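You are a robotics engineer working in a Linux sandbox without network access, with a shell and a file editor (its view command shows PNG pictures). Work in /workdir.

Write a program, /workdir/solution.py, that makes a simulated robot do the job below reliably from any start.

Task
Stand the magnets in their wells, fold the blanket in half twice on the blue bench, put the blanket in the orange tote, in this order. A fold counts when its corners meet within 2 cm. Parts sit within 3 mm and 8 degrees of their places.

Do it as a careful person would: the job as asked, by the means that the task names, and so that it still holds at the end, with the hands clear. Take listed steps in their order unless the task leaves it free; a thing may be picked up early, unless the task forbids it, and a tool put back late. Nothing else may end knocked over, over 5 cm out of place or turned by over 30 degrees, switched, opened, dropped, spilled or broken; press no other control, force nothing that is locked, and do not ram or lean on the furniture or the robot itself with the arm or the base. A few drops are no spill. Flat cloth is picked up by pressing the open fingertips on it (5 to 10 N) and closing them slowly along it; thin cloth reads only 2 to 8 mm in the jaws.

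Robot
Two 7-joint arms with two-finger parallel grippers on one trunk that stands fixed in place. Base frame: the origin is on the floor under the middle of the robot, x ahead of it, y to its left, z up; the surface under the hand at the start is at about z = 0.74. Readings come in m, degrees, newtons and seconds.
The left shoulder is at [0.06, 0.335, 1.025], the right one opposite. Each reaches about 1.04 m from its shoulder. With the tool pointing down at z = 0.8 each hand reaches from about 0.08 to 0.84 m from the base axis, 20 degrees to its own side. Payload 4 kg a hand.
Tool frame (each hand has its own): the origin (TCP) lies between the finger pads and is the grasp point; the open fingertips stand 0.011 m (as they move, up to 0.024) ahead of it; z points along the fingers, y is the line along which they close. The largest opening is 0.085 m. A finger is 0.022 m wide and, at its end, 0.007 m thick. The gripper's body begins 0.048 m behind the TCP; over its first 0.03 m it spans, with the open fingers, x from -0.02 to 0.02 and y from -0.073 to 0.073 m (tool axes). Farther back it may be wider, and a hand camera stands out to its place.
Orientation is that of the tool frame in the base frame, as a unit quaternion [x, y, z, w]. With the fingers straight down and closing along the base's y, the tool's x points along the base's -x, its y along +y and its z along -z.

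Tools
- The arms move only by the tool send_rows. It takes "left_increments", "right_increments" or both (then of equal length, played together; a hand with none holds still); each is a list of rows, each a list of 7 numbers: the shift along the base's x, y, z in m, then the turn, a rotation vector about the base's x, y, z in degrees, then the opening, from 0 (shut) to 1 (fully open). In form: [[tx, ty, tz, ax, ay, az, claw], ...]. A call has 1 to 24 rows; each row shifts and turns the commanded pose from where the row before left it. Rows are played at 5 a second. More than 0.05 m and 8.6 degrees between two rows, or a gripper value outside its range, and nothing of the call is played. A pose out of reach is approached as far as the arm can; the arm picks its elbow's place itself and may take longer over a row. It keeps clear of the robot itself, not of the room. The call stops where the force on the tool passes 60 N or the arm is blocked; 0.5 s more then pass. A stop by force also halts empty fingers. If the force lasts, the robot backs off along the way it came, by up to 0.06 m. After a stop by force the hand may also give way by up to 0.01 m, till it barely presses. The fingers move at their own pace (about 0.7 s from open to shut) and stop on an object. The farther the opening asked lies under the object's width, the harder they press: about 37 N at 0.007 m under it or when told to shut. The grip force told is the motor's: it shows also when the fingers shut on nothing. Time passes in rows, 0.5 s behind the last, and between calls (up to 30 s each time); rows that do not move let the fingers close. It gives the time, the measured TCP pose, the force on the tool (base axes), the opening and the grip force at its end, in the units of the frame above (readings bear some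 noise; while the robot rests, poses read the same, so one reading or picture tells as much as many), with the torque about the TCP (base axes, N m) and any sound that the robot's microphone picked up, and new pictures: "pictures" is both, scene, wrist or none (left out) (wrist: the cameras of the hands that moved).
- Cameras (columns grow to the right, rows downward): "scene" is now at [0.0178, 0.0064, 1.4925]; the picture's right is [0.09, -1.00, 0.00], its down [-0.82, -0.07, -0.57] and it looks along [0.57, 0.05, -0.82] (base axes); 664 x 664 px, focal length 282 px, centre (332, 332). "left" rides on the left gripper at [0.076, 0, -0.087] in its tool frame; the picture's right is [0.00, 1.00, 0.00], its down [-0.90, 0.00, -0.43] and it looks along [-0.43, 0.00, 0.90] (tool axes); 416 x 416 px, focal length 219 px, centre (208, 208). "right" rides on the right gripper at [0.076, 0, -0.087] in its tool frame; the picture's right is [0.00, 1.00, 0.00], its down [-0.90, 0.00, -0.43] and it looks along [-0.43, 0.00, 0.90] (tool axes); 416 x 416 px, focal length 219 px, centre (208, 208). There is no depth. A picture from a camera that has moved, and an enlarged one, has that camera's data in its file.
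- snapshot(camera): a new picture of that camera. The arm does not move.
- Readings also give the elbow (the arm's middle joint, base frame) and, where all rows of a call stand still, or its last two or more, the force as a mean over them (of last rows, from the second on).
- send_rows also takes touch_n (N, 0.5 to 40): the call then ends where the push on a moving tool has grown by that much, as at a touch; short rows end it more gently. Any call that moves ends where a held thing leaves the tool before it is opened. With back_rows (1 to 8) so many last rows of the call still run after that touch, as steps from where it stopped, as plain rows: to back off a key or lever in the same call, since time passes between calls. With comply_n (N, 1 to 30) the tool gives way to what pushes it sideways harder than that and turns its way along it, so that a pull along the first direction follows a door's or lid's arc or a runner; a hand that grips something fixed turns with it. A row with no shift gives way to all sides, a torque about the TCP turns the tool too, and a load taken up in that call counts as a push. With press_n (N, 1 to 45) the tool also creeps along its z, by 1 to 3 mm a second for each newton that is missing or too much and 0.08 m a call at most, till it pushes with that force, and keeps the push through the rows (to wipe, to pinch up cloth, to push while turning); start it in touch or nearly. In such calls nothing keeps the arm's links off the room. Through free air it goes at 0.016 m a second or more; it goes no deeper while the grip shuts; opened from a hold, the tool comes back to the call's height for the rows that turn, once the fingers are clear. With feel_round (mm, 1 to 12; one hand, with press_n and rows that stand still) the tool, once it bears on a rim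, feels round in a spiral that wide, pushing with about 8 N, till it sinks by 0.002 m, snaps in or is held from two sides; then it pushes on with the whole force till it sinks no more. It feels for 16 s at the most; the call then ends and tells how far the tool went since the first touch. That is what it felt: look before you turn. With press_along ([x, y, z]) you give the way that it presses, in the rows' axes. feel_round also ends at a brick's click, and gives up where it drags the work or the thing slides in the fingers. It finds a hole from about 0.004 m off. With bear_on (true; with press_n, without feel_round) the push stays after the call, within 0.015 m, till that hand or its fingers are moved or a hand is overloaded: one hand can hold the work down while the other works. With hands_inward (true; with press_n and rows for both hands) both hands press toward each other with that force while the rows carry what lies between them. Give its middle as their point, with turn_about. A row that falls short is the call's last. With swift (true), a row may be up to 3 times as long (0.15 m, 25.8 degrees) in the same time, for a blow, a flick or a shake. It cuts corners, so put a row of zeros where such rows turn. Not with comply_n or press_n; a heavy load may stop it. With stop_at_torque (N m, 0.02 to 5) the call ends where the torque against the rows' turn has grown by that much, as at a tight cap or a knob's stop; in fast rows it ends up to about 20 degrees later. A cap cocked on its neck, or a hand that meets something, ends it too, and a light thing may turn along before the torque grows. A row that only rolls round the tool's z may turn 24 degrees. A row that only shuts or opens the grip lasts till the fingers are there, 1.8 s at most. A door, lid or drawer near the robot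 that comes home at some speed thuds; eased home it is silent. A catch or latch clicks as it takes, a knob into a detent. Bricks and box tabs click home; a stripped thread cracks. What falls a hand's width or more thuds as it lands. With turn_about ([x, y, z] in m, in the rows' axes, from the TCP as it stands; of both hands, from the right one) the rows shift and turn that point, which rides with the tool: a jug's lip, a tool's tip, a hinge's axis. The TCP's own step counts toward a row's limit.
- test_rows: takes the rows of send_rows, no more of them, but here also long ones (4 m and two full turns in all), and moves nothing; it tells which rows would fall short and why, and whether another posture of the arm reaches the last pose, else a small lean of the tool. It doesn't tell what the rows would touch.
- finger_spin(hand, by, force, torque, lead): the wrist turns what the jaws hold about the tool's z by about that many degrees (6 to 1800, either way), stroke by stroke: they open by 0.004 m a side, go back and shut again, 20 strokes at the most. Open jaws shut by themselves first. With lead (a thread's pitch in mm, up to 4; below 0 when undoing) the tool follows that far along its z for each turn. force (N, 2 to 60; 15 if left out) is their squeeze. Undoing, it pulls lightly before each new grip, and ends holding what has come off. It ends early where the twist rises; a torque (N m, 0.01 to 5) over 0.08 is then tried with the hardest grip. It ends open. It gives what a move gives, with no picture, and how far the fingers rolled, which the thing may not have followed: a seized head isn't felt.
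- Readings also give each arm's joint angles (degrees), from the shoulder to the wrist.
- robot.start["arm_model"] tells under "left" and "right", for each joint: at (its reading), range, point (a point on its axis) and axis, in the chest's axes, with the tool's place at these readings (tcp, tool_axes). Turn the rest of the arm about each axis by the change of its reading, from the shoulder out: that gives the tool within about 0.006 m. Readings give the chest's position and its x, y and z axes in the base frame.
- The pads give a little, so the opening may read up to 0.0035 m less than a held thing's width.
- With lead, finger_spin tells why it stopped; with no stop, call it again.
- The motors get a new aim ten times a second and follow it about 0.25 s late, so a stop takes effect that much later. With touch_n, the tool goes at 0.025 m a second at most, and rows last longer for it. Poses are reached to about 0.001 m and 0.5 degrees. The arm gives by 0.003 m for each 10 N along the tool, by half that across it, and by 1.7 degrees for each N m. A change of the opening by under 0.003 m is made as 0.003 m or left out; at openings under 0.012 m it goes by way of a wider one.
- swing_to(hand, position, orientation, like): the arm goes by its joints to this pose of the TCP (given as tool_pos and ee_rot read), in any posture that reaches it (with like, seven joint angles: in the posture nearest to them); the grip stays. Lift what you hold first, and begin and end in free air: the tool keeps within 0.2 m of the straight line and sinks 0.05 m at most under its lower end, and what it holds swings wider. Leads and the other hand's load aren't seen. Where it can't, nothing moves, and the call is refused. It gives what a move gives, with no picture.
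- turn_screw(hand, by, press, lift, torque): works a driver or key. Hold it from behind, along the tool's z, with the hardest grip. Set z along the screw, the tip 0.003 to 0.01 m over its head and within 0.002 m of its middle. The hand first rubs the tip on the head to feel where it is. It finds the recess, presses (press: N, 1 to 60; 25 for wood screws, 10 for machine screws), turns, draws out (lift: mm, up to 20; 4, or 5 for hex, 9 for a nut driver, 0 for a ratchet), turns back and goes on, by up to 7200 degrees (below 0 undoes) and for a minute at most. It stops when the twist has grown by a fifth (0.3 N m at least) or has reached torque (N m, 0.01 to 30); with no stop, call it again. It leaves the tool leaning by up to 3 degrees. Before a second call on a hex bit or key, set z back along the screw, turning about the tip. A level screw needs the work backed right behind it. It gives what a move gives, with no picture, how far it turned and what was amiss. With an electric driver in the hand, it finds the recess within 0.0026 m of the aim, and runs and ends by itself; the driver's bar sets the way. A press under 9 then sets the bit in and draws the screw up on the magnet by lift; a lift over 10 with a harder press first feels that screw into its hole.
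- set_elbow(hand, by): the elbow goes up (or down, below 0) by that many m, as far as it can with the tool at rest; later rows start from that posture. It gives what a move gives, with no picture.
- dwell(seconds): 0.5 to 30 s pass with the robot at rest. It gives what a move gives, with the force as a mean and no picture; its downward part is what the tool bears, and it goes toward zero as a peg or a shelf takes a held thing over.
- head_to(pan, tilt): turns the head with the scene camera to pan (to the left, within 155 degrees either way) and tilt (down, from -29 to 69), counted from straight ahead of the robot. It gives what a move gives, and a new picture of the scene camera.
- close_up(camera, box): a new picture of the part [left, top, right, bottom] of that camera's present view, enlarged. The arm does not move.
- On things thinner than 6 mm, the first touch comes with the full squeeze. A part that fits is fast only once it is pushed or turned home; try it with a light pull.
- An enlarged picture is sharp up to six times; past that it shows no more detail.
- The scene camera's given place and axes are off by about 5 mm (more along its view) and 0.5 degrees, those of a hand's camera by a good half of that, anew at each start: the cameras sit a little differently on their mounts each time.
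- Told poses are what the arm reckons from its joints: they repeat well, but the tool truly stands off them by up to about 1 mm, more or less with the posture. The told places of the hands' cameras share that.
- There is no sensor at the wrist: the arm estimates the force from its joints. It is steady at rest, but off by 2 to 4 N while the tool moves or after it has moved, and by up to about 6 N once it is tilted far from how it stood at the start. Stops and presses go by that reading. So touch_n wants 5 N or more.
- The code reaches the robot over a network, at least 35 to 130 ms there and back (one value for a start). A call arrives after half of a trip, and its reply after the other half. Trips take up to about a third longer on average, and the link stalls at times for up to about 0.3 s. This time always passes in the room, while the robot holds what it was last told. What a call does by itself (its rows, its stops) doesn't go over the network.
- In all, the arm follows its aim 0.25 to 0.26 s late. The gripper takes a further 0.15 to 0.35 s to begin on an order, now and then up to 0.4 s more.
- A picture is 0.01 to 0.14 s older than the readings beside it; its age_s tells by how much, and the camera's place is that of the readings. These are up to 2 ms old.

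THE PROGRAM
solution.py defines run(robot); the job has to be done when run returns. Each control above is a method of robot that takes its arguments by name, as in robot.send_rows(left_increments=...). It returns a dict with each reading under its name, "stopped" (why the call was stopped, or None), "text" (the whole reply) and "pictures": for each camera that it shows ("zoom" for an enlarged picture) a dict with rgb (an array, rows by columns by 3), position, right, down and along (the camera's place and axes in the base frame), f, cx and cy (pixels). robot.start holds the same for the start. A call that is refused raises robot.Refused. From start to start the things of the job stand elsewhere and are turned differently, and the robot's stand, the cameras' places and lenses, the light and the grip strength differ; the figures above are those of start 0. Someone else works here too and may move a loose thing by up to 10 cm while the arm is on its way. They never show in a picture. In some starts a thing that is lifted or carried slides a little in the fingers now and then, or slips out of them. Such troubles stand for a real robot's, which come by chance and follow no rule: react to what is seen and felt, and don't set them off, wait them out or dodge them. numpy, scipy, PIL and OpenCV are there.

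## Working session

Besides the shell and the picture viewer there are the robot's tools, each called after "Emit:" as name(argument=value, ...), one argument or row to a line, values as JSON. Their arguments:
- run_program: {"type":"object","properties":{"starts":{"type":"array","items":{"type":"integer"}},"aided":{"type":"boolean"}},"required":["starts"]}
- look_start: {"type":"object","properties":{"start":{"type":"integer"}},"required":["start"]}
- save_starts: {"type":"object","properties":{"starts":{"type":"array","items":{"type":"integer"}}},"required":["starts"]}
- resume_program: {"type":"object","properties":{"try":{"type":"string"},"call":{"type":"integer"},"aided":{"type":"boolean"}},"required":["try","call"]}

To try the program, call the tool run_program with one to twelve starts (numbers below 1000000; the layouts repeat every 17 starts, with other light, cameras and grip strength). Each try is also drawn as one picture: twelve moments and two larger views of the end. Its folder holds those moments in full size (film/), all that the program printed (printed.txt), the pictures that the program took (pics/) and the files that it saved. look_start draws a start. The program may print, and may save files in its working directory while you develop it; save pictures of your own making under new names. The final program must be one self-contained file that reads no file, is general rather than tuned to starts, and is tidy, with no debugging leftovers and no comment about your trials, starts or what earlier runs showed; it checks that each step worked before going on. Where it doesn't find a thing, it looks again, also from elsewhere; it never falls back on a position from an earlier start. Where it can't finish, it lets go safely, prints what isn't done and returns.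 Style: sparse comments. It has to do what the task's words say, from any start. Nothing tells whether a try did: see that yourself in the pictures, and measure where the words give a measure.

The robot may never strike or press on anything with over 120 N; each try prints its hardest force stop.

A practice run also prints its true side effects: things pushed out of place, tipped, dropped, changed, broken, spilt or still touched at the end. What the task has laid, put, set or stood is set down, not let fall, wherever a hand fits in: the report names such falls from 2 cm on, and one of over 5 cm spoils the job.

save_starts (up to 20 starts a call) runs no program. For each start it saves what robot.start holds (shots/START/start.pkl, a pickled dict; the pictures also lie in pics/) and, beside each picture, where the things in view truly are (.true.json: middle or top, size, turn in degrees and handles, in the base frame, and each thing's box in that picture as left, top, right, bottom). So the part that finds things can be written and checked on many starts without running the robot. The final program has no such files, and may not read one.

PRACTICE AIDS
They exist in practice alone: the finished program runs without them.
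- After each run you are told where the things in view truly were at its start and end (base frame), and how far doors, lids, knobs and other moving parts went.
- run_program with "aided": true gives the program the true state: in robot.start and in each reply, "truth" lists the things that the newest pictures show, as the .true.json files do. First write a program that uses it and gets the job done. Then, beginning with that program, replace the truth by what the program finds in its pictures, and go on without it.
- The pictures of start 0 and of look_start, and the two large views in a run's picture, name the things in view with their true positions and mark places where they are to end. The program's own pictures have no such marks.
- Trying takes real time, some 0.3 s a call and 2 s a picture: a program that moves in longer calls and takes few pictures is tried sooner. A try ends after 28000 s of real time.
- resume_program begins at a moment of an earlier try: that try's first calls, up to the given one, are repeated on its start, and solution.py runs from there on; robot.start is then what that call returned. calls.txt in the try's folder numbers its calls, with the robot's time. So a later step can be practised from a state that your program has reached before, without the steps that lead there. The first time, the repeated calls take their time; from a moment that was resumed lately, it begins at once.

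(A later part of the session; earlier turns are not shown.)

```bash
cd /workdir && cat dev/cloth.py
```

```text
# ---------------------------------------------------------------- the blanket: shapes

SHORT, LONG = 0.355, 0.475
SIZES = ((LONG, SHORT), (SHORT, LONG))
DIAGONAL = math.hypot(SHORT, LONG)
JAWS, INSET, BEND = 0.058, 0.026, 0.003
TWO_PLIES, FOUR_PLIES = 0.0014, 0.0034
HEM, LET_GO = 0.03, 0.035
RIDGE, LOOP, ROLL = 0.02, 0.053, 0.038  # cloth in the fingers: first fold, second fold, packet


def shortfall(opening):
    """How far the open fingertips stand behind the shut ones."""
    return 0.0134 * (opening / STROKE) ** 2.7


def trail(f, sign, length, taken, clear=0.025, last=0.015, drag=0.0):
    """Stations that draw a hanging piece out flat round a frame's origin; `taken` of its length is in the fingers."""
    hang = length - taken
    path = ((-0.07 - drag, hang + clear), (0.07 - drag, max(hang - 0.055 - drag / 5, 0.04)), (hang - 0.011, last + 0.026), (hang - 0.005, last))
    return [f.shifted(sign * (a - length / 2), up) for a, up in path]


def haul(edge, hang, last=0.015):
    """Stations that lower a hanging piece before the bench's edge and draw it up over that."""
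    return [edge.shifted(a, up) for a, up in ((-0.04, hang + 0.04), (-0.04, 0.04), (0.02, 0.03), (hang + 0.03, last))]


def haul_flaps(edge):
    """The same for the two free corners that hang from the diagonal."""
    return [edge.shifted(a, up) for a, up in ((0.15, 0.33), (-0.06, 0.32), (-0.06, 0.11), (0.05, 0.1), (0.29, 0.09))]


def trail_tail(f, back=0.0):
    """Points on the way of a hand that trails the hanging blanket; its lowest end comes to lie farther back by `back`."""
    return [f(-0.12, 0, 0.62), f(0.13 - back / 2, 0, 0.43 - back / 2), f(0.38 - back / 2, 0, 0.27 - back / 2)]


def crease(corners, trust=(1, 1)):
    """The line that best mirrors each side's two corners onto each other, and the width across."""
    left, right = corners.mean(1)
    f = line(left, right)

    def misfit(x):
        g = Frame(f(x[0]), f.az + x[1])
        return [t * e for t, (a, b) in zip(trust, corners) for e in ((a + b - 2 * g.origin) @ g.ahead, (a - b) @ g.left)]

    shift, turn = optimize.least_squares(misfit, [0, 0], x_scale=[0.001, 0.2], gtol=1e-14).x
    return Frame(f(shift), f.az + turn), norm(left - right)


def crossing(f, g):
    """Where the crosswise axes of two frames meet."""
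    return f(0, g.local(f.origin)[0] / -(f.left @ g.ahead))


class Outline:
    """The blanket as one picture shows it, laid onto the bench top."""
    CELL = 0.0015

    def __init__(self, view, bench, centre, radius=0.45, z=TOP + 0.002):
        cells = grid(at(centre, z), radius, self.CELL)
        warm, green = view.sample((view.r - view.b) / (view.r + view.b), cells), view.sample(view.g / view.r, cells, 1)
        sure = ndimage.binary_opening(view.sample(view.yellow(), cells) > 0.5, iterations=2)
        cloth = (warm > 0.06) & (green > 0.73) & ndimage.binary_dilation(sure, iterations=5) & (bench.read(bench.space, cells) > -0.03)
        ring = next(iter(rings(ndimage.binary_opening(cloth, np.ones((3, 3))))), None)
        if ring is None or cv2.contourArea(ring) * self.CELL ** 2 < 0.001:
            raise Setback('the blanket is not in view')
        self.view = view
        inside = filled(ring, cloth)
        self.inside = at(cells[inside], TOP)
        shading = view.sample(ndimage.gaussian_gradient_magnitude(np.log(view.r + view.g), 0.8), cells)
        inner = ndimage.binary_erosion(inside, iterations=6)
        self.relief = (np.clip(shading / np.median(shading[inside]) - 2, 0, 4) * inner)[inside]
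        self.rim = at(cells[ring[:, 1], ring[:, 0]], TOP)
        backdrop = ndimage.binary_dilation((warm < -0.04) | (green < 0.67), np.ones((3, 3)), 4)
        self.clear = self.rim[backdrop[ring[:, 1], ring[:, 0]]]
        self.centre = self.inside.mean(0)

    def lobe(self, point, radius=0.04):
        """The share of a disc round a rim point that is cloth, and the way into the cloth."""
        near = self.inside[norm(self.inside - point) < radius]
        return len(near) * self.CELL ** 2 / (math.pi * radius ** 2), unit(near.mean(0) - point)

    def corner(self, toward):
        """The corner that stands out most that way, and the ways along its two edges if it lies flat and square."""
        index = (self.rim @ toward).argmax()
        tip = self.rim[index]
        ring = np.roll(self.rim, -index, 0)
        a, b = line(ring[30], ring[4]), line(ring[-30], ring[-4])
        if abs(a.left @ b.left) < 0.35 and self.view.shows(tip) and norm(crossing(a, b) - tip) < 0.008:
            return crossing(a, b), [a.left, b.left]
        return tip, []

    def roughness(self, a, b):
        """How uneven the cloth looks along a stretch of its rim."""
        ahead, left = line(a, b).local(self.inside)
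        return self.relief[(abs(ahead) < 0.06) & (abs(left) < norm(a - b) / 2)].mean()

    def edge(self, f, offsets, reach=0.04):
        """The straight edge near a frame's crosswise axis between two offsets, and how far the rim strays from it."""
        ahead, left = f.local(self.clear)
        near = (abs(ahead) < reach) & (left > min(offsets)) & (left < max(offsets))
        if near.sum() * self.CELL < 0.03:
            raise Setback('an edge of the blanket is not where it should be')
        fit = optimize.least_squares(lambda x: x[0] + x[1] * left[near] - ahead[near], [np.median(ahead[near]), 0],
                                     x_scale=[0.001, 0.01], loss='soft_l1', f_scale=0.001, gtol=1e-14)
        return Frame(f(fit.x[0]), f.az - math.degrees(fit.x[1])), np.percentile(abs(fit.fun), 90)

    def hems(self):
        """The straight stretches of rim that may be whole edges: a blemish, the ends, and the blanket's size from there."""
        ends = cv2.approxPolyDP(self.rim[:, :2].astype(np.float32), 0.012, True)[:, 0]
        ends = np.c_[ends, np.full(len(ends), TOP)]
        for (a, b), (length, width) in itertools.product(zip(ends, np.roll(ends, 1, 0)), SIZES):
            if line(a, b).local(self.centre)[0] < 0:
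                a, b = b, a
            f, lack = line(a, b), width - norm(a - b)
            if -0.025 < lack < 0.07 and length - 0.14 < f.local(self.rim)[0].max() < length + 0.06:
                try:
                    a, b = (self.edge(Frame(p, f.az), (0.01 * s, 0.08 * s), 0.015)[0].origin for p, s in ((a, -1), (b, 1)))
                except Setback:
                    continue
                rough = max(self.roughness(a, a - 0.08 * f.left), self.roughness(b, b + 0.08 * f.left))
                blunt = max(abs(self.lobe(p)[0] - 0.25) for p in (a, b))
                print('hem', width, round(lack, 3), round(rough, 2), round(blunt, 3), float(f.az), f.origin)
                if blunt < 0.13:
                    yield max(lack, 0) / 0.02 + rough / 0.3 + blunt / 0.05 + 3.5 * (width > length), (a, b), length, width

    def corners(self, az):
        """Where the four edges meet, by side (left, right) and end (ahead, behind), and how ragged the edges are."""
        centre, _, turn = cv2.minAreaRect(self.rim[:, :2].astype(np.float32))
        edges = []
        for quarter in (0, 180, 90, -90):
            f = Frame(np.r_[centre, TOP], az + wrap(4 * (turn - az)) / 4 + quarter)
            ahead, left = f.local(self.rim)
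            edges.append(self.edge(f.shifted(ahead.max()), 0.75 * np.array([left.min(), left.max()])))
        frames, strays = zip(*edges)
        return np.array([[crossing(side, end) for end in frames[:2]] for side in frames[2:]]), np.array(strays)


# ---------------------------------------------------------------- the blanket: where to work

def dangling(hand, p):
    return easiest(hand, p, tilt=45, tilts=(-20, 40 + 90 * min(p[..., 2].max() - TOP, 0.55)))


class Layout:
    """Chooses places and hand poses that both arms reach with ease."""

    def __init__(self, bench):
        self.bench = bench
        self.tails = {h: self.plan_tail(h) for h in HANDS}
        self.flaps = self.plan_flaps()
        self.picker, self.rough = self.plan_long_lay()

    def frames(self, footprint, turns, count=400):
        """Frames in which the points (ahead, left, margin) lie on free bench."""
        spots = self.bench.spots
        every = Frame(np.repeat(spots, len(turns), 0), np.tile(turns, len(spots)))
        lack = np.max([margin - self.bench.room(every(a, s)) for a, s, margin in footprint], 0)
        fitting = np.flatnonzero(lack <= max(np.sort(lack)[10], 0))
        near = norm(every.origin[fitting, :2]) < norm(every.origin[fitting, :2]).min() + 0.2
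        return every[np.random.default_rng(0).permutation(fitting[near])[:count]]

    def plan_tail(self, holder):
        """Where one hand trails the lowest end over the bench for the other."""
        taker = OTHER[holder]
        turns = self.bench.front.az + SIDE[holder] * np.arange(30, 151, 15)
        f = self.frames([(-0.12, 0, 0.09), (0.1, 0, 0.11), (0.3, 0, 0.08)], turns)
        track = [dangling(holder, p) for p in trail_tail(f)]
        cost = sum(c + self.hazard({holder: q, taker: resting(taker, self.bench.middle)}) for q, c in track)
        for a in (0, 0.17):
            q, c = choices(taker, f(a), f.az, 10, (-20, 40))
            cost += (c + self.hazard({taker: q, holder: track[-1][0][:, None]})).min(-1)
        return f[cost.argmin()]

    def plan_flaps(self):
        """Where at the bench's edge the blanket is drawn up when it hangs from its diagonal."""
        edge = self.bench.edge(0.23)
        cramped = sum(np.maximum(0.06 - self.bench.read(self.bench.clutter, edge(0.29, s * 0.27)), 0) for s in (-1, 1))
        return edge[(self.effort(self.abreast(haul_flaps(edge), DIAGONAL - 0.07)) + 60 * cramped).argmin()]

    def sheets(self, length, width):
        """Frames that face away from the robot, with room for the flat blanket."""
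        turns = self.bench.front.az + np.arange(-120, 121, 7.5)
        turns = turns[abs(wrap(turns - heading(self.bench.middle) / 2)) < 70]
        return self.frames([(a * length / 2, s * width / 2, 0.02) for s in (1, 0, -1) for a in (1.1, 0.3, -0.3, -1)], turns, 250)

    def plan_long_lay(self):
        """The hand that takes a flap, and where to lay the blanket so that the short edge on its side is within reach."""
        f = self.sheets(SHORT, LONG)
        laying = self.effort(self.abreast(trail(f, -1, SHORT, 0.04, last=LET_GO), LONG - 0.06, 60))
        plans = []
        for h in HANDS:
            side = Frame(f(0, SIDE[h] * (LONG / 2 - HEM)), f.az)
            cost = laying + 2 * np.minimum(*(self.astride(side.turned(turn), SHORT)[1] for turn in (90, -90)))
            plans.append((cost.min(), h, f[cost.argmin()]))
        print('rough', [(round(float(c), 1), h, float(f.az)) for c, h, f in plans])
        return min(plans, key=lambda plan: plan[0])[1:]

    def lays(self, length, width, taken):
        """The ways to draw the blanket out by an edge: forth or back, the stations, where it comes to lie, and a cost."""
        front, f = self.bench.edge(width / 2 + 0.02), self.sheets(length, width)
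        ways = [(sign, trail(f, sign, length, taken, last=LET_GO), f, 2) for sign in (1, -1)]
        ways.append((1, haul(front, length - taken, LET_GO), front.shifted(0.03 + length / 2), 0))
        for sign, stations, f, bias in ways:
            folding = np.min([self.astride(f.turned(turn), SHORT)[1] for turn in ((0,) if length > width else (90, -90))], 0)
            yield sign, stations, f, bias + 2 * folding + self.bench.crowding(f.box(length, width))

    def plan_short_lay(self, span):
        """The stations and the place for the blanket when it hangs from a short edge."""
        plans = []
        for _, stations, f, cost in self.lays(LONG, SHORT, 0.04):
            cost = cost + self.effort(self.abreast(stations, span, 60))
            best = cost.argmin()
            plans.append((cost[best], [g[best] for g in stations], f[best]))
        print('short', [round(float(plan[0]), 1) for plan in plans])
        return min(plans, key=lambda plan: plan[0])[1:]

    def plan_spread(self, ends, length, width):
        """For drawing the blanket out by a hem: the cost, the grips, the stations, and where it comes to lie."""
        hem, span = line(*ends).shifted(HEM), norm(ends[0] - ends[1])
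        plans = []
        for sign, stations, f, cost in self.lays(length, width, HEM + RIDGE):
            start = hem.turned(90 + 90 * sign)
            grips, pinching = self.astride(start, span)
            cost = cost + 2 * pinching + self.effort(self.track(start, grips, stations))
            best = cost.argmin()
            plans.append((cost[best], grips, [g[best] for g in stations], f[best].box(length + 0.06, width + 0.06)))
        print('spreading', [round(float(plan[0]), 1) for plan in plans])
        return min(plans, key=lambda plan: plan[0])

    def hazard(self, poses):
        """A cost for hands that come near each other or the things on the bench."""
        low = sum(np.maximum(0.01 - self.bench.headroom(balls(h, poses[h])[..., 1:8, :], RADII[1:8]), 0) for h in HANDS)
        gap = clearance(poses)
        return (np.maximum(0.06 - gap, 0) / 0.04) ** 2 + (np.maximum(0.015 - gap, 0) / 0.004) ** 2 + (low / 0.01) ** 2

    def pair(self, options):
        """The best of both hands' choices taken together, and its cost."""
        (a, left), (b, right) = (options[h] for h in HANDS)
        cost = left[..., :, None] + right[..., None, :] + self.hazard({'left': a[..., :, None, :], 'right': b[..., None, :, :]})
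        cost = cost.reshape(left.shape[:-1] + (-1,))
        i, j = np.divmod(cost.argmin(-1), right.shape[-1])
        return {'left': pick(a, i), 'right': pick(b, j)}, cost.min(-1)

    def effort(self, track):
        """A quick estimate of a track's cost."""
        return sum(sum(c.min(-1) for _, c in options.values())
                   + np.minimum(self.hazard({h: pick(q, c.argmin(-1)) for h, (q, c) in options.items()}), 1)
                   for options in track)

    def astride(self, f, width):
        """The best poses for pinching the two ends of a crease, and their cost."""
        turns, leans = np.repeat([-90, 90], 7), np.tile(np.arange(-20, 41, 10), 2)
        q = {h: pose(f(0, SIDE[h] * (width / 2 - INSET))[..., None, :], f.az[..., None] + turns, leans) for h in HANDS}
        return self.pair({h: (q[h], strain(h, q[h]) + ((leans - 5) / 60) ** 2) for h in HANDS})

    def abreast(self, stations, width, turn=30):
        """Both hands' choices at each station, side by side and turned toward each other."""
        for g in stations:
            up = g.origin[..., 2].max() - TOP
            yield {h: choices(h, g(0, SIDE[h] * width / 2), g.az - SIDE[h] * turn, 100 * up - 15, (-40, 55 + 90 * up), 45)
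                   for h in HANDS}

    def track(self, start, grips, stations):
        """Both hands' choices on the way that lifts a pinched line and takes it through the stations."""
        width = norm(grips['left'][:3] - grips['right'][:3])
        first = stations[0]
        lift = [Frame(at(start.origin + s * (first.origin - start.origin), TOP + r * (first.origin[..., 2] - TOP + 0.02)),
< truncated lines 273-453 >
...-20, 40), swing))
        return moved(q, 0.011 * np.sign(q[4]) * at(axes(q)[0], 0))

    def take_tail(self, holder):
        """Lets the blanket hang, trails its lowest end over the bench, and pinches that with the other hand."""
        arms, taker, f = self.arms, OTHER[holder], self.layout.tails[holder]
        back, extra, trailed = 0, 0, False
        for _ in range(4):
            if not trailed:
                arms.withdraw(taker)
                top, *rest = (dangling(holder, p)[0] for p in trail_tail(f, back))
                arms.go(holder, in_reach(holder, dangling(holder, at(arms.tip(holder), top[2]))[0]), top, rest=3)
                self.expect(f(0.1), 0.5)
                self.check_hold(holder)
                arms.go(holder, *rest, step=0.035)
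            self.check_hold(holder)
            outline = self.peek(taker, f.shifted(0.08), 0.36, 0.22)
            tip, edges = outline.corner(-f.ahead)
            inward = unit(sum(edges)) if edges else outline.lobe(tip)[1]
            q = self.end_grip(taker, tip + (0.031 + extra) * inward, heading(inward), 30)
            print('tail', f.local(tip), heading(inward) - f.az, bool(edges), strain(taker, q), q[3:])
            trailed = strain(taker, q) < 2
            if not trailed:
                back = np.clip(back + f.local(tip)[0] - 0.08, 0, 0.24)
            elif self.pinch(taker, q, 0.044 + extra):
                return
            else:
                extra += 0.008
        raise Setback('could not pinch the trailing end')

    def holds_diagonal(self):
        self.carry(self.layout.flaps.shifted(0.22, 0.22), min(self.span(), 0.42))
        return self.stretch(DIAGONAL) > DIAGONAL - 0.105

    def take_flap(self):
        """Lays the two free corners on the bench and changes one hand over to one; tells whether that worked."""
        arms, f, picker = self.arms, self.layout.flaps, self.layout.picker
        self.follow(self.layout.abreast(haul_flaps(f), self.span() - 0.02))
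        self.expect(f(0.2), 0.5)
        arms.grip([picker], STROKE)
        kept = at(arms.tip(OTHER[picker]), TOP)
        for extra in (0, 0.004, 0.008):
            outline = self.peek(picker, Frame(f(0.12, SIDE[picker] * 0.04), f.az), 0.26, 0.36)
            corners = [outline.corner(way(f.az + 180 - SIDE[picker] * turn)) for turn in (30, 15, 45, 0, -25)]
            print('flap', [(np.round(f.local(tip), 3), bool(edges), round(apart(tip, kept), 3)) for tip, edges in corners])
            corners = [(tip, edges) for tip, edges in corners if edges and f.local(tip)[0] < 0.2]
            if not corners:
                break
            tip, edges = max(corners, key=lambda corner: apart(corner[0], kept))
            across, along = sorted(edges, key=lambda edge: edge @ (kept - tip))
            q = self.end_grip(picker, tip + (HEM + extra) * across + (INSET + extra) * along, heading(along), 15)
            if strain(picker, q) < 3 and self.pinch(picker, q, 0.044 + extra):
                return True
        return False

    def holds_edge(self):
        self.carry(self.layout.rough.shifted(0, 0.4), min(self.span(), SHORT - 0.11), 60)
        return SHORT - 0.115 < self.stretch(LONG) < LONG - 0.01

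    def lay_down(self, stations, whereabouts):
        """Lets go of the edge that was drawn through some stations."""
        self.drawn = unit(at(stations[-1].origin - stations[0].origin, 0))
        self.whereabouts = whereabouts
        self.let_go()

    def lay_by_edge(self):
        span, f = self.span() - 0.012, self.layout.rough
        if span > SHORT - 0.03:
            middle = Frame(f(0, SIDE[self.layout.picker] * (LONG - 0.1 - span) / 2), f.az)
            stations, size = trail(middle, -1, SHORT, 0.04, last=LET_GO), (SHORT, LONG)
        else:
            (stations, f), size = self.layout.plan_short_lay(span), (LONG, SHORT)
        self.follow(self.layout.abreast(stations, span, 60))
        self.lay_down(stations, f.box(*np.add(size, 0.06)))

    def lay_roughly(self, holder):
        """Goes hand over hand by the lowest end to two opposite corners, then to an edge, and lays the blanket down."""
        for _ in range(10):
            try:
                self.take_tail(holder)
                holder = OTHER[holder]
                if self.holds_diagonal():
                    holder = self.layout.picker
                    if self.take_flap() and self.holds_edge():
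                        return self.lay_by_edge()
            except Setback as setback:
                print('SETBACK', setback, self.arms.now['time'])
                if not any(map(self.arms.holds, HANDS)):
                    raise
            holder = holder if self.arms.holds(holder) else OTHER[holder]
        raise Setback('could not get hold of an edge')

    def spread(self, grips, stations, whereabouts):
        """Takes the blanket by an edge and draws it out flat."""
        self.arms.reach({h: moved(q, 0.07 * UP) for h, q in grips.items()})
        self.gather(grips, 0.044)
        self.take_along(stations)
        self.lay_down(stations, whereabouts)

    def find(self):
        """The outline of the whole blanket."""
        for size in (0.5, 0.6, 0.6):
            try:
                outline = self.inspect(self.whereabouts)
            except Setback:
                self.expect(survey_bench(self.arms, self.bench.tote).heap, size)
                continue
            centre, sides, turn = cv2.minAreaRect(outline.rim[:, :2].astype(np.float32))
            hidden = (~outline.view.unscreened(outline.rim)).mean()
            print('found', hidden, sides)
            self.whereabouts = Frame(np.r_[centre, TOP], turn).box(*(np.array(sides) + 0.06 + 0.3 * hidden))
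            if hidden < 0.1 + 2 * (size - 0.5):
                return outline
        raise Setback('got no clear view of the blanket')

    def flat_corners(self, outline):
        """The corners, those of the surer end first, if the blanket lies flat; else None.

        The end that trailed last is sure. The other may then be tucked in, for it drops open when it hangs.
        """
        _, sides, turn = cv2.minAreaRect(outline.rim[:, :2].astype(np.float32))
        f = Frame(np.tile(outline.centre, (2, 1)), turn + 90 * (sides[0] < sides[1]) + np.array([0, 180]))
        if abs(np.sort(sides) - (SHORT, LONG)).max() > 0.065:
            return None
        corners, strays = outline.corners(f.az[self.layout.astride(f, SHORT)[1].argmin()])
        trailed = abs(f.ahead[0] @ self.drawn) > 0.8
        doubts = corners[0] @ self.drawn if trailed else [outline.roughness(*corners[:, end]) for end in (0, 1)]
        corners = corners[:, np.argsort(doubts)]
        lengths, widths = norm(corners[:, 0] - corners[:, 1]) - LONG, norm(corners[0] - corners[1]) - SHORT
        blunt = norm(outline.rim - corners[..., None, :]).min(-1) * outline.view.unscreened(corners)
        print('size', 1000 * lengths, 1000 * widths, 1000 * strays, 1000 * blunt.ravel(), [outline.roughness(*corners[:, end]) for end in (0, 1)], corners[..., :2].ravel())
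        if (lengths.max() > 0.015 or lengths.min() < (-0.065 if trailed else -0.012) or (abs(widths) > (0.012, 0.025)).any()
                or blunt[:, 0].max() > 0.009 or strays[2:].max() > 0.005):
            return None
        corners[:, 1] = corners[:, 0] + LONG * unit(corners[:, 1] - corners[:, 0])
        return corners

    def spreads(self, outline):
        """Plans for drawing the blanket out again, best first; not by the edge that was held last, which may hide a tuck."""
        plans = [(blemish, self.layout.plan_spread(ends, *size)) for blemish, ends, *size in outline.hems()
                 if line(*ends).ahead @ self.drawn > -0.7]
        return [plan[1:] for _, plan in sorted(plans, key=lambda p: p[0] + p[1][0] / 15) if plan[0] < 40]

    def unfold(self):
        """Works on the blanket, by how it looks, until it lies flat; gives its corners."""
        spreads = failures = 0
        for _ in range(16):
            try:
                outline = self.find()
                with contextlib.suppress(Setback):
                    corners = self.flat_corners(outline)
                    if corners is not None:
                        return corners
                plans = self.spreads(outline) if spreads < 4 else []
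                if len(plans) > failures // 2:
                    spreads += 1
                    self.spread(*plans[failures // 2])
                    print('STAGE spread', self.arms.now['time'])
                else:
                    spreads = 0
                    self.lay_roughly(self.take_any(outline, 0.008 * (failures % 3)))
                    print('STAGE rough', self.arms.now['time'])
                failures = 0
            except Setback as setback:
                print('SETBACK', setback, self.arms.now['time'])
                failures += 1
                self.put_down()
        raise Setback('could not lay the blanket flat')

    # Folding

    def inspect(self, points, z=TOP + 0.002):
        return Outline(self.arms.overlook(points), self.bench, points.mean(0), z=z)

    def measure(self, f, length, width, z=TOP + 0.002):
        """The corners of the piece, which must lie flat and be of the given size."""
        self.whereabouts = f.box(length + 0.08, width + 0.08)
        corners, strays = self.inspect(self.whereabouts, z).corners(f.az)
        lengths, widths = norm(corners[:, 0] - corners[:, 1]) - length, norm(corners[0] - corners[1]) - width
        print('size', 1000 * lengths, 1000 * widths, 1000 * strays, corners[..., :2].ravel())
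        if max(abs(lengths).max(), abs(widths).max()) > 0.03:
            raise Setback('the blanket does not lie as it should')
        return corners

    def hover(self, f, width, height):
        """Takes both hands over the ends of a line; gives the outlines that they see."""
        reply = self.arms.reach({h: moved(q, height * UP) for h, q in self.layout.astride(f, width)[0].items()}, 'wrist')
        return [Outline(self.arms.look(h, reply), self.bench, f.origin, 0.35) for h in HANDS]

    def refine(self, corners, ends):
        """The corners again, each side's as the hand over that side sees the given ends."""
        f, width = crease(corners)
        corners = corners.copy()
        for side, outline in enumerate(self.hover(f, width, 0.6 * norm(corners[0, 0] - corners[0, 1]) - 0.08)):
            inward = np.array([0.02, 0.11]) * (2 * side - 1)
            try:
                shifts = [outline.edge(Frame(corners[side, end], f.az), inward, 0.015)[0].origin - corners[side, end] for end in ends]
            except Setback:
                continue
            print('refine', side, [round(1000 * s @ f.ahead, 1) for s in shifts])
            corners[side] += shifts
        return corners

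    def take_along(self, stations):
        """Lifts the pinched line, so that the plies hang together, and lays them down through the stations."""
        grips = {h: self.arms.pose(h) for h in HANDS}
        if not self.lift(*HANDS):
            raise Setback('could not pinch the crease')
        self.follow(self.layout.track(line(*(at(grips[h][:3], TOP) for h in HANDS)), grips, stations))

    def fold_once(self, corners):
        """Folds the long way, by the crease; gives the plan for the second fold."""
        f, width = crease(self.refine(corners, [0]))
        stations, second, sign = self.layout.plan_folds(f, self.place())
        self.gather(self.layout.astride(f, width)[0], 0.042)
        self.take_along(stations)
        self.sweep_off(0.03 * stations[0].ahead)
        return self.measure(second, SHORT, LONG / 2), sign

    def fold_again(self, corners, sign):
        """Folds across the first fold; the ridge is gathered tall, so that the jaws hold both plies below its top."""
        arms = self.arms
        opener = HANDS[int((corners[0, 0] - corners[1, 0]) @ self.bench.ahead > 0)]
        f, width = crease(self.refine(corners, [0, 1]), [1 if h == opener else 0.4 for h in HANDS])
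        grips = self.layout.astride(f.shifted(-sign * BEND), width)[0]
        strokes = self.variant
        print('variant', strokes)
        for i, narrow in enumerate(strokes):
            if i:
                self.ease_off()
                arms.grip(HANDS, 0.076)
            self.gather(grips, 0.076, narrow, above=0.003 if i else 0.04, force=10)
        arms.look('left'), arms.look('right')
        if not self.has_all_plies():
            raise Setback('could not pinch both plies')
        packet = f.shifted(sign * 0.02)
        self.take_along(trail(packet, sign, SHORT / 2, 0.035 + sum(0.076 - s for s in strokes[:-1]) / 2, 0.04, drag=0.1))
        self.sweep_off(0.03 * sign * f.ahead, 0.035, 0.02)
        return packet

    def take_packet(self, f, sign):
        """One finger of each hand holds the packet down, and the other rolls its crease up against that."""
        for _ in range(3):
            corners = self.measure(f, SHORT / 2 - 0.008, LONG / 2)
            ends = corners[:, int(sign > 0)]
            f, width = line(*corners.mean(1)), norm(ends[0] - ends[1])
            grips = self.layout.astride(line(*ends).shifted(sign * (0.124 + 0.031)), width)[0]
            for q in grips.values():
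                q[5] = -2 * sign * (axes(q)[1] @ f.ahead)
            self.arms.reach({h: moved(q, 0.07 * UP) for h, q in grips.items()})
            self.gather(grips, 0.062, 0.016, drift=-0.023 * sign * f.ahead)
            if self.has_all_plies():
                return f
            self.sweep_off(0.03 * sign * f.ahead, 0.035, 0.02)
        raise Setback('could not pick up the folded blanket')

    def put_away(self, packet, sign):
        stations = self.layout.into_tote(self.place(), self.take_packet(packet, sign), sign, SHORT / 2)
        self.take_along(stations)
        self.sweep_off(0.02 * sign * stations[0].ahead, 0.035, 0.02)
        self.measure(Frame(self.place().origin, stations[0].az), SHORT / 2 - 0.008, LONG / 2, TOP + FLOOR + 0.002)

    def fold_and_store(self):
        """Folds the blanket and lays it in the tote, starting over when a step fails."""
        for _ in range(5):
            corners = self.unfold()
            print('STAGE flat', self.arms.now['time'])
            try:
                corners, sign = self.fold_once(corners)
                print('STAGE half', self.arms.now['time'])
                self.bench.tote = survey_tote(self.arms, self.bench.tote)[0]
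                packet = self.fold_again(corners, sign)
                print('STAGE quarter', self.arms.now['time'])
                self.put_away(packet, sign)
                print('STAGE done', self.arms.now['time'])
                return
            except Setback as setback:
                print('SETBACK', setback, self.arms.now['time'])
                self.put_down()
        raise Setback('the folds did not come out right')
```

```bash
cd /workdir && sed -n 270,456p dev/cloth.py
```

```text
        width = norm(grips['left'][:3] - grips['right'][:3])
        first = stations[0]
        lift = [Frame(at(start.origin + s * (first.origin - start.origin), TOP + r * (first.origin[..., 2] - TOP + 0.02)),
                      start.az + s * wrap(first.az - start.az)) for s, r in ((0.05, 0.5), (0.2, 1), (0.6, 1))]
        for g in lift + stations:
            up = g.origin[..., 2].max() - TOP
            options = {h: choices(h, g(0, SIDE[h] * width / 2), q[3] + g.az - start.az, q[4], (-20, 40 + 100 * up),
                                  roll=45 if up < 0.035 else 60) for h, q in grips.items()}
            yield {h: (q, cost + ((q[..., 4] - grips[h][4]) / 50) ** 2) for h, (q, cost) in options.items()}

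    def into_tote(self, place, start, sign, length):
        """Stations that lay the packet across the tote."""
        f = Frame(place.origin, place.az + math.copysign(90, wrap(start.az - place.az)))
        return trail(f.shifted(sign * 0.006, FLOOR), sign, length, ROLL, clear=0.05)

    def plan_folds(self, start, place):
        """Where at the bench's edge the first fold is drawn up; the second crease, and the way the packet is drawn."""
        edge, hang = self.bench.edge(SHORT / 2 + 0.02), LONG / 2 - RIDGE
        hauling = (self.effort(self.track(start, self.astride(start, SHORT)[0], haul(edge, hang))) + norm(edge.origin - start.origin)
                   + self.bench.crowding(edge.shifted(0.15).box(LONG / 2, SHORT)))
        plans = []
        for turn, sign in itertools.product((90, -90), (1, -1)):
            creases = Frame(edge(0.03 + LONG / 4), edge.az + turn)
            cost = hauling + sum(3 * self.astride(creases.shifted(sign * a), LONG / 2)[1] for a in (0, 0.08))
            f = creases[cost.argmin()]
            packing = self.track(f, self.astride(f, LONG / 2)[0], self.into_tote(place, f, sign, SHORT / 2))
            plans.append((cost.min() + sum(self.pair(options)[1] for options in packing), haul(edge[cost.argmin()], hang), f, sign))
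        print('packing', [(round(float(c), 1), float(f.az), s) for c, _, f, s in plans])
        return min(plans, key=lambda plan: plan[0])[1:]


# ---------------------------------------------------------------- the blanket: handling

class Blanket:
    def __init__(self, arms, bench, bed):
        self.arms, self.bench, self.layout = arms, bench, Layout(bench)
        self.bed = bed
        self.drawn = np.zeros(3)
        self.expect(bench.heap)

    def place(self):
        """The middle of the tote's large compartment."""
        return self.bench.tote.shifted(self.bed)

    def expect(self, centre, size=0.4):
        """Notes where to look for the blanket next."""
        self.whereabouts = Frame(at(centre, TOP), self.bench.front.az).box(size, size)

    def check_hold(self, *hands):
        if not all(self.arms.holds(h) for h in hands or HANDS):
            raise Setback('the blanket slipped out')

    def gather(self, poses, wide, narrow=0.012, above=0.04, drift=np.zeros(3), force=8):
        """Presses the open fingertips on the cloth and draws them together along it; the hands go by drift meanwhile."""
        arms = self.arms
        for h in poses:
            arms.claw[h] = wide / STROKE
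        arms.glide({h: [moved(q, (up + 0.00018 * abs(q[4])) * UP) for up in (above, 0.006 - shortfall(wide))]
                    for h, q in poses.items()})
        count = round((wide - narrow) / 0.006)
        widths = np.linspace(wide, narrow, count + 1)
        shifts = drift / count - 0.6 * np.diff(shortfall(widths))[:, None] * UP
        press = dict(press_n=force, press_along=[0, 0, -1])
        for _ in range(3):
            arms.play({h: [[0] * 6 + [wide / STROKE]] * 4 for h in poses}, **press)
            if all(arms.now[h + '_ft_force'][2] > 5 for h in poses):
                break
        arms.play({h: np.c_[shifts, np.zeros((count, 3)), widths[1:] / STROKE] for h in poses}, **press)
        for h in poses:
            arms.claw[h] = narrow / STROKE
        print('pinch', [(arms.gap(h), arms.now[h + '_ft_force'][2]) for h in poses])

    def ease_off(self):
        self.arms.play({h: [[0, 0, 0.007, 0, 0, 0, self.arms.claw[h]]] for h in HANDS})

    def has_all_plies(self):
        self.arms.grip(HANDS, 0)
        print('pinch', [(self.arms.gap(h), self.arms.now[h + '_grasp_force']) for h in HANDS])
        return min(map(self.arms.gap, HANDS)) > FOUR_PLIES

    def lift(self, *hands):
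        """Shuts the fingers and lifts what they pinch off the bench; tells whether it came along."""
        rows = [[0, 0, 0.012, 0, 0, 0, 0]] * 2 + [[0] * 7]
        if self.arms.claw[hands[0]]:
            rows = [[0, 0, 0.002, 0, 0, 0, 0]] + [[0] * 7] * 6 + rows
        self.arms.claw.update(dict.fromkeys(hands, 0))
        self.drawn = np.zeros(3)
        self.arms.play({h: rows for h in hands})
        print('lifted', [(self.arms.gap(h), self.arms.now[h + '_grasp_force']) for h in hands])
        return all(self.arms.gap(h) > TWO_PLIES for h in hands)

    def pinch(self, hand, q, opening):
        self.gather({hand: q}, opening)
        return self.lift(hand)

    def beside(self, hand, q, cost):
        """The best of a hand's choices, with the other hand where it is."""
        cost = cost + self.layout.hazard({hand: q, OTHER[hand]: self.arms.pose(OTHER[hand])})
        return q.reshape(-1, 6)[cost.argmin()]

    def carry(self, station, width, turn=30):
        """Lifts both hands a little and brings them side by side."""
        goals = self.layout.pair(next(self.layout.abreast([station], width, turn)))[0]
        self.arms.glide({h: [in_reach(h, moved(self.arms.pose(h), 0.08 * UP)), goals[h]] for h in HANDS})
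        self.check_hold()

    def follow(self, track):
        """Lets the hanging piece come to rest, and lays it down through the last three stations."""
        track = [self.layout.pair(options)[0] for options in track]
        for part, step, rest in ((track[:-3], 0.04, 3), (track[-3:], 0.028, 0)):
            self.arms.glide({h: [p[h] for p in part] for h in HANDS}, step=step, rest=rest)
            print('follow', [self.arms.gap(h) for h in HANDS])
            self.check_hold()

    def sweep_off(self, ahead, opening=0.026, rise=0.0):
        """Opens the fingers and brushes the gathered cloth down ahead of them."""
        arms = self.arms
        arms.grip(HANDS, opening)
        steps = (0.006 * UP + ahead / 3, (0.008 + rise) * UP + ahead, 0.08 * UP + ahead)
        arms.glide({h: [moved(arms.pose(h), d) for d in steps] for h in HANDS}, step=0.02)

    def span(self):
        return norm(self.arms.tip('left') - self.arms.tip('right'))

    def stretch(self, most):
        """Draws the hands apart until the cloth is taut; gives the span."""
        arms = self.arms
        along = unit(arms.tip('left') - arms.tip('right'))
        for _ in range(3):
            more = max(most - self.span(), 0.004) / 2 * along
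            reply = arms.glide({h: [moved(arms.pose(h), SIDE[h] * more)] for h in HANDS}, step=0.01, ease=False, touch_n=7)
            if not reply['stopped'] or np.subtract(reply['right_ft_force'], reply['left_ft_force']) @ along > 4:
                break
        print('stretch', self.span())
        self.check_hold()
        return self.span()

    def let_go(self):
        self.arms.grip(HANDS, max(JAWS, *map(self.arms.gap, HANDS)))
        self.arms.rise(*HANDS, z=TOP + 0.1)

    def put_down(self):
        """Sets whatever is held aloft down on the free bench, and opens the hands."""
        arms, f = self.arms, self.layout.flaps.shifted(0.25)
        holders = [h for h in HANDS if arms.holds(h)]
        if any(arms.tip(h)[2] > TOP + 0.1 for h in holders):
            self.expect(f.origin, 0.5)
            with contextlib.suppress(Setback):
                if len(holders) == 2:
                    for up in (0.4, 0.06):
                        self.carry(f.shifted(0, up), min(self.span(), 0.3))
                else:
                    hand, = holders
                    arms.withdraw(OTHER[hand])
                    arms.go(hand, *(dangling(hand, at(p, TOP + up))[0]
                                    for p, up in ((arms.tip(hand), 0.55), (f.origin, 0.55), (f.origin, 0.06))))
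        self.let_go()

    # From the heap to the flat sheet

    def take_any(self, outline, extra):
        """Pinches the heap at its most pointed end."""
        rim = outline.rim[::8]
        lobes = [outline.lobe(p) for p in rim]
        spots = rim + (0.03 + 1.5 * extra) * np.array([inward for _, inward in lobes])
        hand = nearer(outline.centre)
        q, cost = easiest(hand, spots, swing=30)
        cost += 3 * np.array([share for share, _ in lobes]) - 2 * norm(rim - outline.centre)
        cost += (self.bench.read(self.bench.space, q) < 0.04) + 3 * (abs(self.bench.tote.outside(q)) < 0.05)
        self.arms.reach({hand: in_reach(hand, moved(q[cost.argmin()], 0.12 * UP))})
        if not self.pinch(hand, q[cost.argmin()], JAWS + extra):
            raise Setback('could not pick up the blanket')
        return hand

    def peek(self, hand, f, length, width):
        """The outline in a part of the bench, as the free hand sees it."""
        self.arms.claw[hand] = 1.0
        self.arms.rise(hand, z=TOP + 0.1)
        view = self.arms.view_from(hand, self.beside(hand, *sightings(hand, f.box(length, width))))
        return Outline(view, self.bench, f.origin, 0.3)

    def end_grip(self, hand, point, az, swing):
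        """A pose with the low edges of the fingertips astride a point, facing along a line either way."""
        q = self.beside(hand, *choices(hand, np.tile(point, (2, 1)), az + np.array([0, 180]), 10, (-20, 40), swing))
        return moved(q, 0.011 * np.sign(q[4]) * at(axes(q)[0], 0))

    def take_tail(self, holder):
```

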